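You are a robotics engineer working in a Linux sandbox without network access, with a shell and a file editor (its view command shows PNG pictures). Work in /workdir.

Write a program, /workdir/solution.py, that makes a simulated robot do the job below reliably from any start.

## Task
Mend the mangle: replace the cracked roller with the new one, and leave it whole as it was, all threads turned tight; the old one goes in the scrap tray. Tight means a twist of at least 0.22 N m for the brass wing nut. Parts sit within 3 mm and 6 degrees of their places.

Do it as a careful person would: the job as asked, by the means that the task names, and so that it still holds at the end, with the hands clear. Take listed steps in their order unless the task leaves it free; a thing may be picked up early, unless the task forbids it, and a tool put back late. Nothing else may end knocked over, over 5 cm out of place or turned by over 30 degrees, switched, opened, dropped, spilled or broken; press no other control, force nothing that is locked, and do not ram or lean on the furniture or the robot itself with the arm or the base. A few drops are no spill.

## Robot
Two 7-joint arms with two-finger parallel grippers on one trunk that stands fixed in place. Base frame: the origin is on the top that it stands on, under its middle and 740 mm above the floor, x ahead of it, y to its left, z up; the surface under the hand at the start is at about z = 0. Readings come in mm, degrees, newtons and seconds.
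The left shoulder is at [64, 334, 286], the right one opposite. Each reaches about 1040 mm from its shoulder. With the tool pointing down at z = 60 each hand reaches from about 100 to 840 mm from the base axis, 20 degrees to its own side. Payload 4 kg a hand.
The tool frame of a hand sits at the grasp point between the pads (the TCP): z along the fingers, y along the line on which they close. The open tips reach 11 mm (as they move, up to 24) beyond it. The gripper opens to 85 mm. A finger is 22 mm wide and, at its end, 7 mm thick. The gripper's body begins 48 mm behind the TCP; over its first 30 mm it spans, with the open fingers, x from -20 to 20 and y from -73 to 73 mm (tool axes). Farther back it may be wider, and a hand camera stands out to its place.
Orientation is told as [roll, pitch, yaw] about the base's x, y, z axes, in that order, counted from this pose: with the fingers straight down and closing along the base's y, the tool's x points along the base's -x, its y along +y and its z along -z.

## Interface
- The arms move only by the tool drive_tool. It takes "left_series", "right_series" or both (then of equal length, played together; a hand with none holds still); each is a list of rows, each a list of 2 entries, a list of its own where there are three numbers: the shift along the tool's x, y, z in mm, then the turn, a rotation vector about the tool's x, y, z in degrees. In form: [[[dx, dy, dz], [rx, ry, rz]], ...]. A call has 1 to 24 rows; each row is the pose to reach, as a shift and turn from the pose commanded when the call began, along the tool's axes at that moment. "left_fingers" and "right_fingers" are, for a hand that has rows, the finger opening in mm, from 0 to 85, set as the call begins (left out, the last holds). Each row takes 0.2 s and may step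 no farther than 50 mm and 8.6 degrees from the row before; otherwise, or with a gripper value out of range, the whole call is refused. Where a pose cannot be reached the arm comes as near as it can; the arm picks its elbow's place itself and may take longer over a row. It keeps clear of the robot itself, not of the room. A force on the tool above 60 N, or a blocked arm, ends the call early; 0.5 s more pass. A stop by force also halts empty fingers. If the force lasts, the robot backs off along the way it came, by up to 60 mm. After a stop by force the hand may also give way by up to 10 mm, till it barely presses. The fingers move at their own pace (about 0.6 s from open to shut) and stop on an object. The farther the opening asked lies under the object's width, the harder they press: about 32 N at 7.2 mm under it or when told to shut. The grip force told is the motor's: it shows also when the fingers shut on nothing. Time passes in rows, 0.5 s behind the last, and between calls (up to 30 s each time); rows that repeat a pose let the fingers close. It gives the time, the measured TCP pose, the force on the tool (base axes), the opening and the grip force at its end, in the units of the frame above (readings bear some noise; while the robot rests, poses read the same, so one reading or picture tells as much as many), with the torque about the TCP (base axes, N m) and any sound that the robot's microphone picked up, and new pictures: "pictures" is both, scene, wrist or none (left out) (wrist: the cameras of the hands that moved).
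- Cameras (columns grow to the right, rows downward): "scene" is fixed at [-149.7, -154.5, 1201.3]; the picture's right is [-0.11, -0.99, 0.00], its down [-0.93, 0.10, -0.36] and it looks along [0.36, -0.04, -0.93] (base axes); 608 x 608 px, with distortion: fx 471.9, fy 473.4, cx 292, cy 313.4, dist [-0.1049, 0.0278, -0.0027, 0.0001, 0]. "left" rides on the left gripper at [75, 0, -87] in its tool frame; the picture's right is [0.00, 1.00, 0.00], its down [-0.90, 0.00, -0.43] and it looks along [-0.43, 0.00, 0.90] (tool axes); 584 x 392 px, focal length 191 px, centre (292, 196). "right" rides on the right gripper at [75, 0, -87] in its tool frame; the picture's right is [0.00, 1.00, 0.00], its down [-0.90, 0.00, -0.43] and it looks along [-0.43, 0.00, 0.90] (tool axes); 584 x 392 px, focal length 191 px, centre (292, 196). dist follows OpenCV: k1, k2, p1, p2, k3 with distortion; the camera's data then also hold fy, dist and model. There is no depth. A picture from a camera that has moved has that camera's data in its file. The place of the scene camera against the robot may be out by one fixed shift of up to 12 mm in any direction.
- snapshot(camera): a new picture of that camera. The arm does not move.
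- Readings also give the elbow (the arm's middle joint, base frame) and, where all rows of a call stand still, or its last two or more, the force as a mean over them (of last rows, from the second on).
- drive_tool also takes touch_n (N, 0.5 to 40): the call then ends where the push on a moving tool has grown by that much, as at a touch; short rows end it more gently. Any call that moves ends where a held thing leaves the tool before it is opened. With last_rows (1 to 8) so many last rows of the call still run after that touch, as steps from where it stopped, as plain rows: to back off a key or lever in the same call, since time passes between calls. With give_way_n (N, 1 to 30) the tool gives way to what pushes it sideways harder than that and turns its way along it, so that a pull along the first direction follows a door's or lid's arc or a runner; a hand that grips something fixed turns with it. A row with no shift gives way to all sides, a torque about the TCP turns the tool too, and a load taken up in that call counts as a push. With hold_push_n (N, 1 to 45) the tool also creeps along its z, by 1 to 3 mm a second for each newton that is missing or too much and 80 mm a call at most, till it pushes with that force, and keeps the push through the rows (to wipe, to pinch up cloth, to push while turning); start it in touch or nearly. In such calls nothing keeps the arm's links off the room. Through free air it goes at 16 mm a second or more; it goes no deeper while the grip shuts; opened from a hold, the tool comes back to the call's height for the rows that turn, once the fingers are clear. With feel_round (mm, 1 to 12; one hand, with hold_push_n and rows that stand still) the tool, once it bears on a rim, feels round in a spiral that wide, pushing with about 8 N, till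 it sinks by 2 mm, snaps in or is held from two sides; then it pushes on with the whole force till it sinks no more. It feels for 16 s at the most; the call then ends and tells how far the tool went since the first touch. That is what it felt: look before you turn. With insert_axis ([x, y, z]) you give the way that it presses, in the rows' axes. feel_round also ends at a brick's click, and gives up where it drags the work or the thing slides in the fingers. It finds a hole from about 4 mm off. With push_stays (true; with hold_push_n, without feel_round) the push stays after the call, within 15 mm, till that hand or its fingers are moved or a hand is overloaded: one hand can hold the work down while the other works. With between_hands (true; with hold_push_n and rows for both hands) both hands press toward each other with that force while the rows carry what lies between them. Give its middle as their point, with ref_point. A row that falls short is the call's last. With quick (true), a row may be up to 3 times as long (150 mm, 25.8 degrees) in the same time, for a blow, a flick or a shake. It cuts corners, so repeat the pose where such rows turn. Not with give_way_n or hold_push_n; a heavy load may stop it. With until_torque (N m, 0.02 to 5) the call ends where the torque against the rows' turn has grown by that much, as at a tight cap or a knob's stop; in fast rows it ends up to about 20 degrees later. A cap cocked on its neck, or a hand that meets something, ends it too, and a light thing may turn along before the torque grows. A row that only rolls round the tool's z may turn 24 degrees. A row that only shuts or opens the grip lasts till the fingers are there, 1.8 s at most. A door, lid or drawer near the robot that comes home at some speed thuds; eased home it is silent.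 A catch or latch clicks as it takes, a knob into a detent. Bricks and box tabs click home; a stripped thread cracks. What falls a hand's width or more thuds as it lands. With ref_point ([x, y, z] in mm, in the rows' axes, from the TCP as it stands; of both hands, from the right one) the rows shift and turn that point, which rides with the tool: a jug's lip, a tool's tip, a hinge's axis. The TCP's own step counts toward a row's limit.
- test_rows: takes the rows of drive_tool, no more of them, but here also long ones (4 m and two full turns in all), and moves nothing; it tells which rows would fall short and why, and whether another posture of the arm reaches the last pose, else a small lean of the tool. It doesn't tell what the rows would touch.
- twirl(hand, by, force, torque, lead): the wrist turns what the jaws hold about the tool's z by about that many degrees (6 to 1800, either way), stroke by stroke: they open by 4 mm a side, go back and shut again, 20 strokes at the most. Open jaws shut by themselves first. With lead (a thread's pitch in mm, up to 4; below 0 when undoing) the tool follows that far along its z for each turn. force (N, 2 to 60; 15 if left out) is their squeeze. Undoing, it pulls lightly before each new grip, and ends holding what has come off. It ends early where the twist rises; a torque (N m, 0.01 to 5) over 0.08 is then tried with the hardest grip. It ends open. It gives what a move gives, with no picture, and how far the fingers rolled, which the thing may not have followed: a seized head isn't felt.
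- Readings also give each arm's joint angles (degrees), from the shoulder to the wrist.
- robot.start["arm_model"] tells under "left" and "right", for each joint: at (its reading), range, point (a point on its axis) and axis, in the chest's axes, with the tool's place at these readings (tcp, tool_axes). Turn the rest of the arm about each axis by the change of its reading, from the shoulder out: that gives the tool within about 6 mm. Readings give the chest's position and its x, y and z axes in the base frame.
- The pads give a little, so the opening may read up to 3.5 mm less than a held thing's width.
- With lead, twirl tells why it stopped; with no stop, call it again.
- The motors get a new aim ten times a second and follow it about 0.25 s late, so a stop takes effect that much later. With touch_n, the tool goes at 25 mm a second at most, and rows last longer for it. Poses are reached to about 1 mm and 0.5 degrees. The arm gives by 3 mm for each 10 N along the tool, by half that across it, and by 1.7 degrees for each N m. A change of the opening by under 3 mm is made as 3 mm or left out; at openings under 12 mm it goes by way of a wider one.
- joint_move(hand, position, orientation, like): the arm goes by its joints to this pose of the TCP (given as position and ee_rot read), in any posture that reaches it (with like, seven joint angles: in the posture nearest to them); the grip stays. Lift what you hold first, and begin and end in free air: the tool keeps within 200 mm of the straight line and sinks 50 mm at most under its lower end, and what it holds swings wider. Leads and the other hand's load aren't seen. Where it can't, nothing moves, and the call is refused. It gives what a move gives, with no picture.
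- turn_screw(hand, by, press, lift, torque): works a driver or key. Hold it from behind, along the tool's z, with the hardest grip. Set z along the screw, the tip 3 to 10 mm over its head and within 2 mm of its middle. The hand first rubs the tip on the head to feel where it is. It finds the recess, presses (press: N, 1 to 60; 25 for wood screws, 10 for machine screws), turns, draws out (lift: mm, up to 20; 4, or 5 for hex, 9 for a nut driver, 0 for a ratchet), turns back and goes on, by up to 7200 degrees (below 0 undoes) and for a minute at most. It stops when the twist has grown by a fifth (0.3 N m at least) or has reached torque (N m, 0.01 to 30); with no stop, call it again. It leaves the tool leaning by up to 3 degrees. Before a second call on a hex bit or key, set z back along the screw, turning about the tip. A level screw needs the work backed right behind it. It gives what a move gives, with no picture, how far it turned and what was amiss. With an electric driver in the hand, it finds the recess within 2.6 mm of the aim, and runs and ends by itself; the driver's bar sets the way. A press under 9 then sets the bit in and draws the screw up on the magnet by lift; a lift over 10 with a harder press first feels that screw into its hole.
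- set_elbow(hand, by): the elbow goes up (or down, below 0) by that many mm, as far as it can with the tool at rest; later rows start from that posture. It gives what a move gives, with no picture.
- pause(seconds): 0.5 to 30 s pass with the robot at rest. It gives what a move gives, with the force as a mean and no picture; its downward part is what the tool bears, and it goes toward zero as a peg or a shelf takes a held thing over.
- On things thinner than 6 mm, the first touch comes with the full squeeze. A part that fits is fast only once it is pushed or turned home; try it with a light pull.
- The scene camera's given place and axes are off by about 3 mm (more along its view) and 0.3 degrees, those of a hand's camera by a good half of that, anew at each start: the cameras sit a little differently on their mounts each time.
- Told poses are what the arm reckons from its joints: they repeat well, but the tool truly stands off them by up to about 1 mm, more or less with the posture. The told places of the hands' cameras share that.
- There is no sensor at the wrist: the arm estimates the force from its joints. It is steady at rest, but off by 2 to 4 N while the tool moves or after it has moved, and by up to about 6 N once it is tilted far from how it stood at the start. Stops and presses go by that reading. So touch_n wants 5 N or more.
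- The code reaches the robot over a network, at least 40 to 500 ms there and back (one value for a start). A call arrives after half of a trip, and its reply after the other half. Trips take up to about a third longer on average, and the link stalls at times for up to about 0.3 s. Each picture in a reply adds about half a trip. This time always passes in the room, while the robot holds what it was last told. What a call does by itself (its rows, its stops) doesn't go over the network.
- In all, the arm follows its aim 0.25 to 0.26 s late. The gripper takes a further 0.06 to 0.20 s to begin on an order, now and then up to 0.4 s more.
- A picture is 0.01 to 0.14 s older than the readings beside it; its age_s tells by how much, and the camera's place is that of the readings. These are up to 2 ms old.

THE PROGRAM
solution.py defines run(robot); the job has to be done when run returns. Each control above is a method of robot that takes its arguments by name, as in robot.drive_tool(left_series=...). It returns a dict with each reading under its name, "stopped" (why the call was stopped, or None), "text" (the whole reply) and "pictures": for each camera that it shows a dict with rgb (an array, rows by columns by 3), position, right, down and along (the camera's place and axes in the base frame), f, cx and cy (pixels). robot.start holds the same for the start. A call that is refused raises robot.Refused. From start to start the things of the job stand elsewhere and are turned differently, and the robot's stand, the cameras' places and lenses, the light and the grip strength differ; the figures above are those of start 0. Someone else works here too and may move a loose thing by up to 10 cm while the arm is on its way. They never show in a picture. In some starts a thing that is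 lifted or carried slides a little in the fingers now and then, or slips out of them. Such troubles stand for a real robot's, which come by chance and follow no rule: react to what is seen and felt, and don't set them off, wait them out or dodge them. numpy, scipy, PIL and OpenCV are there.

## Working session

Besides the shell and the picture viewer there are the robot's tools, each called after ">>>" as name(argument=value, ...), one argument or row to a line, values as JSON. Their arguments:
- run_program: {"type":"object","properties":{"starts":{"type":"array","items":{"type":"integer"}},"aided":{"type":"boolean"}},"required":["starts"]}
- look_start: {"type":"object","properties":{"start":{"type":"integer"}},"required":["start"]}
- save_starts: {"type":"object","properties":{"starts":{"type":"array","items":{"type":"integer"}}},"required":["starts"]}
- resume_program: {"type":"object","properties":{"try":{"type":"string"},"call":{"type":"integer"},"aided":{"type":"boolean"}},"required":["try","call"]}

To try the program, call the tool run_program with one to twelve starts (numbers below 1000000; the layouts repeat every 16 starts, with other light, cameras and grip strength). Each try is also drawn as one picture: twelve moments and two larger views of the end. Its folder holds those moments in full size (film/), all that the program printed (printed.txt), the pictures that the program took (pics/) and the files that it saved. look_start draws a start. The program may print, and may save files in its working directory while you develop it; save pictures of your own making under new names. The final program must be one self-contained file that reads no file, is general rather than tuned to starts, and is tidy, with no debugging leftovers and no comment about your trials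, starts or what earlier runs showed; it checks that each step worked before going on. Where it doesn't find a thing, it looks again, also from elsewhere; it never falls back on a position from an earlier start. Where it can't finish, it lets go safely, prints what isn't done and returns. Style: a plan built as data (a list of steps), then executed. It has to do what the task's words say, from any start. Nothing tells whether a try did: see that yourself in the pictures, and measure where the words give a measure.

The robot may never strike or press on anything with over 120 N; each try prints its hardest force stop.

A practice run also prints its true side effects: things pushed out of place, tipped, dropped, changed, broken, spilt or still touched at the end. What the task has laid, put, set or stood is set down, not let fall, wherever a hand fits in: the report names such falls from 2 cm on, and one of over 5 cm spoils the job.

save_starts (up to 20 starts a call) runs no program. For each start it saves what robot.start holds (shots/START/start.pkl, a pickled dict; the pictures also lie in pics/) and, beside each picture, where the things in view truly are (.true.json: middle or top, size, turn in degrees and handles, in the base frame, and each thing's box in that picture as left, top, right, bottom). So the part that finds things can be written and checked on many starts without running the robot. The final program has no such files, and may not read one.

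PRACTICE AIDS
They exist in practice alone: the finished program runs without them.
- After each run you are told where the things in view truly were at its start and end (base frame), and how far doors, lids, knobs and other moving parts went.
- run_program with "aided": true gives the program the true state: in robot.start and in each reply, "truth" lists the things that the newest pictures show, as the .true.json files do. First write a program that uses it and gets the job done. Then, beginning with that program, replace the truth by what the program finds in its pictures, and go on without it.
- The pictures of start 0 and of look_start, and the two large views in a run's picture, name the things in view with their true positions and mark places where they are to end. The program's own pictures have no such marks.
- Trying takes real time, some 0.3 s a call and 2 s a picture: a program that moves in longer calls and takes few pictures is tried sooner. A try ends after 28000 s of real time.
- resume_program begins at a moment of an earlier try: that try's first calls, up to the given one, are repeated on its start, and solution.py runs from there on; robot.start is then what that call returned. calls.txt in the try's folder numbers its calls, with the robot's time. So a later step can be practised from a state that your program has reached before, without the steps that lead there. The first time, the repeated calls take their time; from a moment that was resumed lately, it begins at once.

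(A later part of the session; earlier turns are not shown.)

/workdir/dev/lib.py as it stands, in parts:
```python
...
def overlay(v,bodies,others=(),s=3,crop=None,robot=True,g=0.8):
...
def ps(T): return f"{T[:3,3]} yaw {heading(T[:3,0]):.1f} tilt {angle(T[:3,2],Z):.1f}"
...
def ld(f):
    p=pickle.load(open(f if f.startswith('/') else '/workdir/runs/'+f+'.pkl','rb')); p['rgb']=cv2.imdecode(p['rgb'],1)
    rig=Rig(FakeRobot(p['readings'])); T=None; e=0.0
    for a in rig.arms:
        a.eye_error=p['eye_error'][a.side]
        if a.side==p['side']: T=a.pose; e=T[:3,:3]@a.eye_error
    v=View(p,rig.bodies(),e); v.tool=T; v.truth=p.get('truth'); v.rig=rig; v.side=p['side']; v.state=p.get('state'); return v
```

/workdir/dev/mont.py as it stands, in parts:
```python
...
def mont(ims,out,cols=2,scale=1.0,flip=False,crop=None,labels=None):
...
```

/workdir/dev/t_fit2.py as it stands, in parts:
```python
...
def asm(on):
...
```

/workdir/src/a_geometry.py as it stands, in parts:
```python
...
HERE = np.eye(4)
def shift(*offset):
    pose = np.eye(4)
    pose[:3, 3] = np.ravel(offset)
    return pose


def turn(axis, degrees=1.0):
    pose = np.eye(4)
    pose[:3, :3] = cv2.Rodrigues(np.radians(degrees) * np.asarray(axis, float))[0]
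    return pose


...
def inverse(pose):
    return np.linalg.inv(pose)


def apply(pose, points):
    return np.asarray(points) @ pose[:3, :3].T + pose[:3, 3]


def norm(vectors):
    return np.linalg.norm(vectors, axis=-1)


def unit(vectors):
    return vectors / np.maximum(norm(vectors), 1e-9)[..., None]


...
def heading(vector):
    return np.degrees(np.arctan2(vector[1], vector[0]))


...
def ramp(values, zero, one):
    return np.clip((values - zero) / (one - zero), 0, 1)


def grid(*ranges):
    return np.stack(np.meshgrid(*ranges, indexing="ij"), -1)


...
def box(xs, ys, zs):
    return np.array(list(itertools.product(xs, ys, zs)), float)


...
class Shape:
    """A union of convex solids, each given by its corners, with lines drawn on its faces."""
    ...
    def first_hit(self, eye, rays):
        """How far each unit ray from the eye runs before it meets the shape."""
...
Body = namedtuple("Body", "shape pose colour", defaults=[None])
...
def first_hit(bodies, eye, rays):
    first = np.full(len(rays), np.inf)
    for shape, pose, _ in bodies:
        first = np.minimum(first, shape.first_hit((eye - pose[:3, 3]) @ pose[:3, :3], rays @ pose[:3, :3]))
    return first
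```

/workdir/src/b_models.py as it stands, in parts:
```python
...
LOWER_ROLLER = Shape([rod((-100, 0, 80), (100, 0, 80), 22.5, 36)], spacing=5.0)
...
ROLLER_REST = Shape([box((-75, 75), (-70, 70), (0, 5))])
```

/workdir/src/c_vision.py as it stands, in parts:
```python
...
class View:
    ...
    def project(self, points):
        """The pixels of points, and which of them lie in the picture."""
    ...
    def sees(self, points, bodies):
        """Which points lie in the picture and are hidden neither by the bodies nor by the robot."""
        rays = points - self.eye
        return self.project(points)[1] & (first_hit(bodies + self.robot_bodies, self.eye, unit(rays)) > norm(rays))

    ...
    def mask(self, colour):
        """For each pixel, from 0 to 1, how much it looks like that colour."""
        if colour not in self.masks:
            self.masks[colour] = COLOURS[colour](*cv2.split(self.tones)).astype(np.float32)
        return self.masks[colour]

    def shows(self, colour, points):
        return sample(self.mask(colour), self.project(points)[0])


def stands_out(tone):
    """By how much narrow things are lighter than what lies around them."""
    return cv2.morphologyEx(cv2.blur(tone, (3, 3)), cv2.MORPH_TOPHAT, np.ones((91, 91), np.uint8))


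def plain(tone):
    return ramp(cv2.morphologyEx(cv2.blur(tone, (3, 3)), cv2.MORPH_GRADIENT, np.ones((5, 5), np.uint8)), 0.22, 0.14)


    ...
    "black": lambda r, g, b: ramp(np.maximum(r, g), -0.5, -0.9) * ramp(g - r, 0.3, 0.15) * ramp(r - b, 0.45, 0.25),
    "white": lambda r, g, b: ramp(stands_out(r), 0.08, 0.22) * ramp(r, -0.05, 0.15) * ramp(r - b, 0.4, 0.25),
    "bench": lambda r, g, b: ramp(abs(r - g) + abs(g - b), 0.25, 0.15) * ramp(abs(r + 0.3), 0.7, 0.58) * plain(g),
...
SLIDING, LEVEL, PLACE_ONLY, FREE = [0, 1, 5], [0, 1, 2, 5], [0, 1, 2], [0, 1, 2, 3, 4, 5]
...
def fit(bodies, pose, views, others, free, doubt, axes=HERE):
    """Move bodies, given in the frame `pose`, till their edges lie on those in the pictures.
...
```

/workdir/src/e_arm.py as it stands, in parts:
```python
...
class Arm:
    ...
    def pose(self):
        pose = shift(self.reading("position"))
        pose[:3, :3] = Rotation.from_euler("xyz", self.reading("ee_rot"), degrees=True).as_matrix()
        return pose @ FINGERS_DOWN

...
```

View /workdir/dev/a.png

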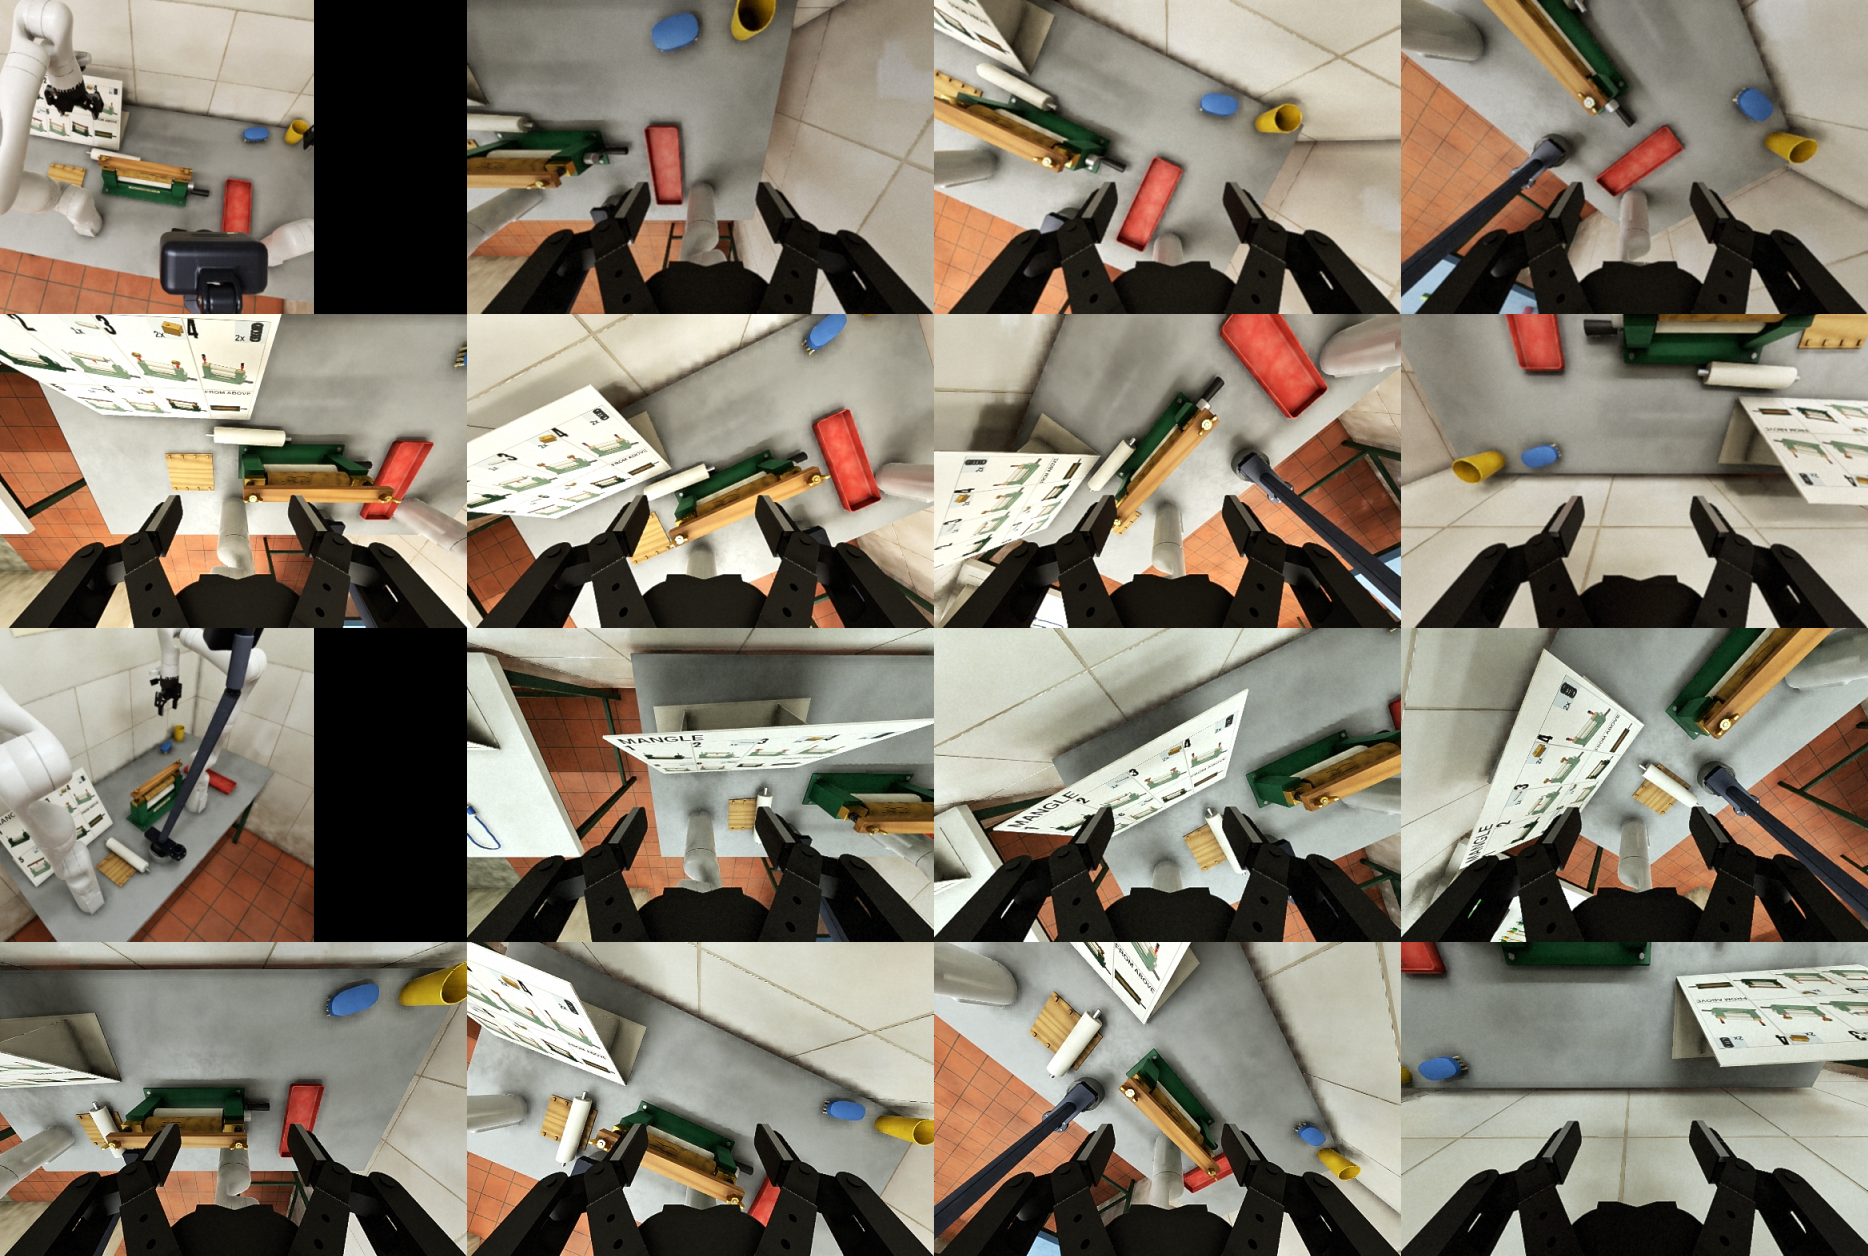

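```bash
cd /workdir
python - <<'E'
s=open('src/c_vision.py').read()
a=s.index('def stands_out'); b=s.index('def plain')
s=s[:a]+s[b:]
s=s.replace('''ramp(stands_out(r), 0.08, 0.22) * ramp(r, -0.05, 0.15) * ramp(r - b, 0.4, 0.25)''','''2.5 * np.maximum((r + g + b) / 3 + 0.2, 0) * ramp(abs(r - b), 0.35, 0.22)''')
s=s.replace('''For each pixel, from 0 to 1, how much it looks like that colour.''','''For each pixel, how much it looks like that colour: 0 is not at all, 1 is plainly.''')
s+='''# ---------------------------------------------------------------- searching pictures

def outline_probes(half_length, half_width, margin, height):
    """Pairs of points round a rectangle: one that lies inside a thing's outline, and one outside it."""
    pairs = []
    for u, v in itertools.product(np.linspace(-1, 1, 3 + half_length // 35), (-1, 0, 1)):
        if v or abs(u) == 1:
            inside = np.array([u * half_length, v * half_width, height])
            pairs.append([inside, inside + margin * np.array([int(u), v, 0])])
    return np.array(pairs)


def search(probes, colour, views, others, middle, reach, cell, yaws, count):
    """The level poses near `middle` where the probes best show that colour inside and not outside."""
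    border = int(norm(probes[..., :2]).max() / cell) + 1
    spans = [np.arange(-int(half / cell) - border, int(half / cell) + border + 1) * cell for half in reach]
    plane = grid(*spans, [0.0])[:, :, 0] + middle
    alike = [body for body in others if body.colour == colour]
    layers = {}
    for height in np.unique(probes[..., 2]):
        points, layer = (plane + height * Z).reshape(-1, 3), []
        for view in views:
            weight = np.zeros(len(points))
            shown = np.flatnonzero(view.project(points)[1])
            rays = points[shown] - view.eye
            counts = view.sees(points[shown], others) & np.isinf(first_hit(alike, view.eye, unit(rays)))
            weight[shown] = counts * np.minimum(2 * view.focal[0] / norm(rays), 1.5) * unit(rays)[:, 2] ** 2
            layer.append([view.shows(colour, points), weight])
        layers[height] = np.array(layer, np.float32).transpose(1, 0, 2).reshape(2, len(views), *plane.shape[:2])

    def read(point, yaw):
        row, column = border + np.round(apply(turn(Z, yaw), point)[:2] / cell).astype(int)
        return layers[point[2]][:, :, row:row + len(spans[0]) - 2 * border, column:column + len(spans[1]) - 2 * border]

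    scores = []
    for yaw in yaws:
        agreed, asked = 0.0, 0.15 * len(probes)
        for inside, outside in probes:
            (inner, inner_weight), (outer, outer_weight) = read(inside, yaw), read(outside, yaw)
            weight = np.minimum(inner_weight, outer_weight)
            agreed, asked = agreed + (weight * ramp(inner - outer, 0.1, 0.45)).sum(0), asked + weight.sum(0)
        scores.append(cv2.GaussianBlur(agreed / asked, (0, 0), 0.8))
    best, best_yaw = np.max(scores, 0), np.argmax(scores, 0)
    peaks = sorted(zip(*np.nonzero((best == ndimage.maximum_filter(best, 7)) & (best > 0.2))), key=lambda at: -best[at])
    return [(best[at], shift(plane[border:, border:][at]) @ turn(Z, yaws[best_yaw[at]])) for at in peaks[:count]]


'''
open('src/c_vision.py','w').write(s)
E
cat > dev/t_search.py <<'E'
import sys; sys.path.insert(0,'/workdir/dev')
from t_fit2 import *
def tru(V,name):
    for v in V:
        for t in v.truth:
            if name in t['name']: return shift(t.get('centre',t.get('top')))@turn(Z,t['yaw'])
def f(c): return ' | '.join(f"{s:.2f} {p[:2,3].astype(int)} {heading(p[:,0]):.0f}" for s,p in c)
if __name__=='__main__':
  for s in map(int,sys.argv[1:]):
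    V=[ld(f'011_start{s}/v{i:03d}') for i in range(1,10)]
    t=time.time(); mid=np.array([280,0,0])
    c=search(outline_probes(155,50,25,6),'green',V,[],mid,(320,700),8,range(0,180,6),2); print(s,'mangle',f(c),round(time.time()-t,1))
    B=asm(order); F=fit(B,c[0][1],V,[],SLIDING,15); O=[Body(b.shape,F.pose@b.pose,'white' if b.shape is LOWER_ROLLER else 'yellow') for b in B]
    print('   fit',ps(F.pose),round(F.support,2),round(time.time()-t,1))
    c=search(outline_probes(135,35,35,14),'red',V,O,mid,(320,800),10,range(0,180,10),2); print('   tray',f(c),round(time.time()-t,1))
    P=apply(shift(0,0,3)@turn(X,63)@shift(0,148,0),outline_probes(200,138,25,0)).round()
    c=search(P,'white',V,O,mid,(320,800),10,range(0,360,6),2); T=tru(V,'leaf'); print('   leaf',f(c),T is not None and ps(T),round(time.time()-t,1))
    c=search(outline_probes(85,10,28,25),'white',V,O,mid,(320,700),6,range(0,180,7),3); print('   roller',f(c),ps(tru(V,'new')),round(time.time()-t,1))
E
python dev/t_search.py 0 1 2 4 11 14
```

```text
0 mangle 0.46 [ 248 -248] 90 | 0.24 [ 144 -136] 0 0.3
   fit [ 248.07 -248.33    0.  ] yaw 90.1 tilt 0.0 0.49 0.8
   tray 0.78 [ 170 -610] 0 | 0.31 [ 270 -710] 90 1.0
   leaf 0.51 [390 180] -90 | 0.51 [360 800] 0 [476. 173. 133.] yaw -90.0 tilt 0.0 1.9
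   roller 0.87 [232 -54] 0 | 0.74 [ 244 -138] 91 | 0.58 [400  66] 91 [237. -59.  23.] yaw -178.0 tilt 0.0 2.3
1 mangle 0.57 [ 192 -200] 90 | 0.37 [ 88 -96] 0 0.3
   fit [ 195.27 -198.77    0.  ] yaw 90.1 tilt 0.0 0.52 0.7
   tray 0.80 [ 120 -560] 0 | 0.31 [ 240 -650] 100 0.9
   leaf 0.63 [ 590 -290] -90 | 0.62 [ 590 -360] -90 [382. 183. 133.] yaw -93.0 tilt 0.0 1.8
   roller 0.83 [ 70 108] 7 | 0.54 [304  72] 84 | 0.52 [ 598 -150] 91 [ 78. 104.  28.] yaw 7.0 tilt 0.0 2.2
2 mangle 0.43 [248 152] 90 | 0.35 [248  96] 90 0.3
   fit [245.79 150.14   0.  ] yaw 90.0 tilt 0.0 0.49 0.8
   tray 0.86 [ 170 -210] 0 | 0.42 [  50 -300] 80 1.0
   leaf 0.54 [400 530] -90 | 0.35 [570 540] -144 [492. 529. 133.] yaw -88.0 tilt 0.0 1.8
   roller 0.78 [ 76 144] 28 | 0.69 [112 162] 28 | 0.64 [412 420] 91 [ 81. 142.  23.] yaw -153.0 tilt 0.0 2.2
4 mangle 0.54 [ 240 -248] 90 | 0.35 [ 144 -144] 0 0.3
   fit [ 243.22 -250.88    0.  ] yaw 89.9 tilt 0.0 0.52 0.7
   tray 0.71 [ 170 -610] 0 | 0.32 [ 250 -710] 80 0.9
   leaf 0.46 [380  50] -90 | 0.39 [380 800] 0 [474.  50. 133.] yaw -93.0 tilt 0.0 1.7
   roller 0.78 [220  66] 21 | 0.50 [304  96] 21 | 0.48 [394 -48] 91 [227.  64.  28.] yaw 19.0 tilt 0.0 2.1
11 mangle 0.45 [248 144] 90 | 0.38 [248  96] 90 0.3
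   fit [245.19 147.76   0.  ] yaw 90.0 tilt 0.0 0.53 0.7
   tray 0.85 [ 170 -210] 0 | 0.47 [  50 -310] 80 0.9
   leaf 0.56 [390 500] -90 | 0.52 [ -10 -180] 90 [480. 493. 133.] yaw -92.0 tilt 0.0 1.8
   roller 0.82 [334 294] 84 | 0.54 [400 390] 91 | 0.49 [478 420] 14 [333. 287.  23.] yaw -93.0 tilt 0.0 2.2
14 mangle 0.51 [ 248 -248] 90 | 0.32 [ 248 -144] 90 0.3
   fit [ 242.98 -248.54    0.  ] yaw 89.8 tilt 0.0 0.49 0.7
   tray 0.76 [ 160 -610] 0 | 0.33 [ 250 -710] 80 0.9
   leaf 0.50 [370 120] -96 | 0.44 [  90 -270] 84 [458. 113. 133.] yaw -95.0 tilt 0.0 1.8
   roller 0.80 [ 106 -150] 84 | 0.54 [370  12] 84 | 0.50 [  64 -282] 63 [ 113. -147.   23.] yaw 87.0 tilt 0.0 2.1
```

```bash
cd /workdir; cat > dev/t_leaf.py <<'E'
import sys; sys.path.insert(0,'/workdir/dev')
from t_search import *
V=[ld(f'011_start7/v{i:03d}') for i in range(1,10)]
T=shift(361,242,0)@turn(Z,-87)
for H in (275,285,297):
  for a in (63,70):
    S=Shape([box((-210,210),(0,H),(-1.5,0))])
    F=fit([Body(S,HERE)],T@shift(0,-96,1)@turn(X,a),V[3:],[],FREE,20)
    L=inverse(T)@F.pose; print(H,a,ps(L),round(F.support,2),apply(L,[0,H,0]))
    if H==285 and a==70: K=(S,F.pose)
def back(v,u,w,z=0):
    r=np.array([*((np.array([u,w])-v.middle)/v.focal),1])@v.axes; return apply(inverse(T),v.eye+r*(z-v.eye[2])/r[2])
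print(back(V[3],(654-467)/.8,(707-628)/.8),back(V[3],(811-467)/.8,(699-628)/.8))
R=shift(95,150,0)@turn(Z,-86)
F=fit([Body(ROLLER_REST,HERE,'yellow')],R,V[3:],[],SLIDING,10); print(ps(F.pose),F.support)
mont([overlay(V[i],[Body(*K),Body(ROLLER_REST,F.pose)],s=2,crop=(100,0,584,280)) for i in(3,5)],'/workdir/dev/a.png',2,0.8)
E
python dev/t_leaf.py
```

```text
275 63 [ -1.38 -97.42   4.79] yaw -0.5 tilt 60.6 0.44 [  3.04  37.76 244.23]
275 70 [ -0.98 -99.67 -26.46] yaw -1.2 tilt 70.8 0.36 [ 10.32  -9.58 233.12]
285 63 [  1.08 -99.18  -8.99] yaw -1.2 tilt 61.0 0.42 [  2.13  39.21 240.16]
285 70 [  -1.32 -100.76  -32.35] yaw -1.2 tilt 71.1 0.36 [ 10.54  -8.65 237.1 ]
297 63 [  3.19 -96.27   9.01] yaw -0.2 tilt 59.2 0.53 [ -0.14  55.67 264.18]
297 70 [  3.74 -81.19  10.38] yaw 0.9 tilt 74.3 0.26 [ -6.75  -1.09 296.18]
[-209.92   95.      0.  ] [213.78  93.83   0.  ]
[ 88.47 147.     0.  ] yaw -85.4 tilt 0.0 0.513427906097622
```

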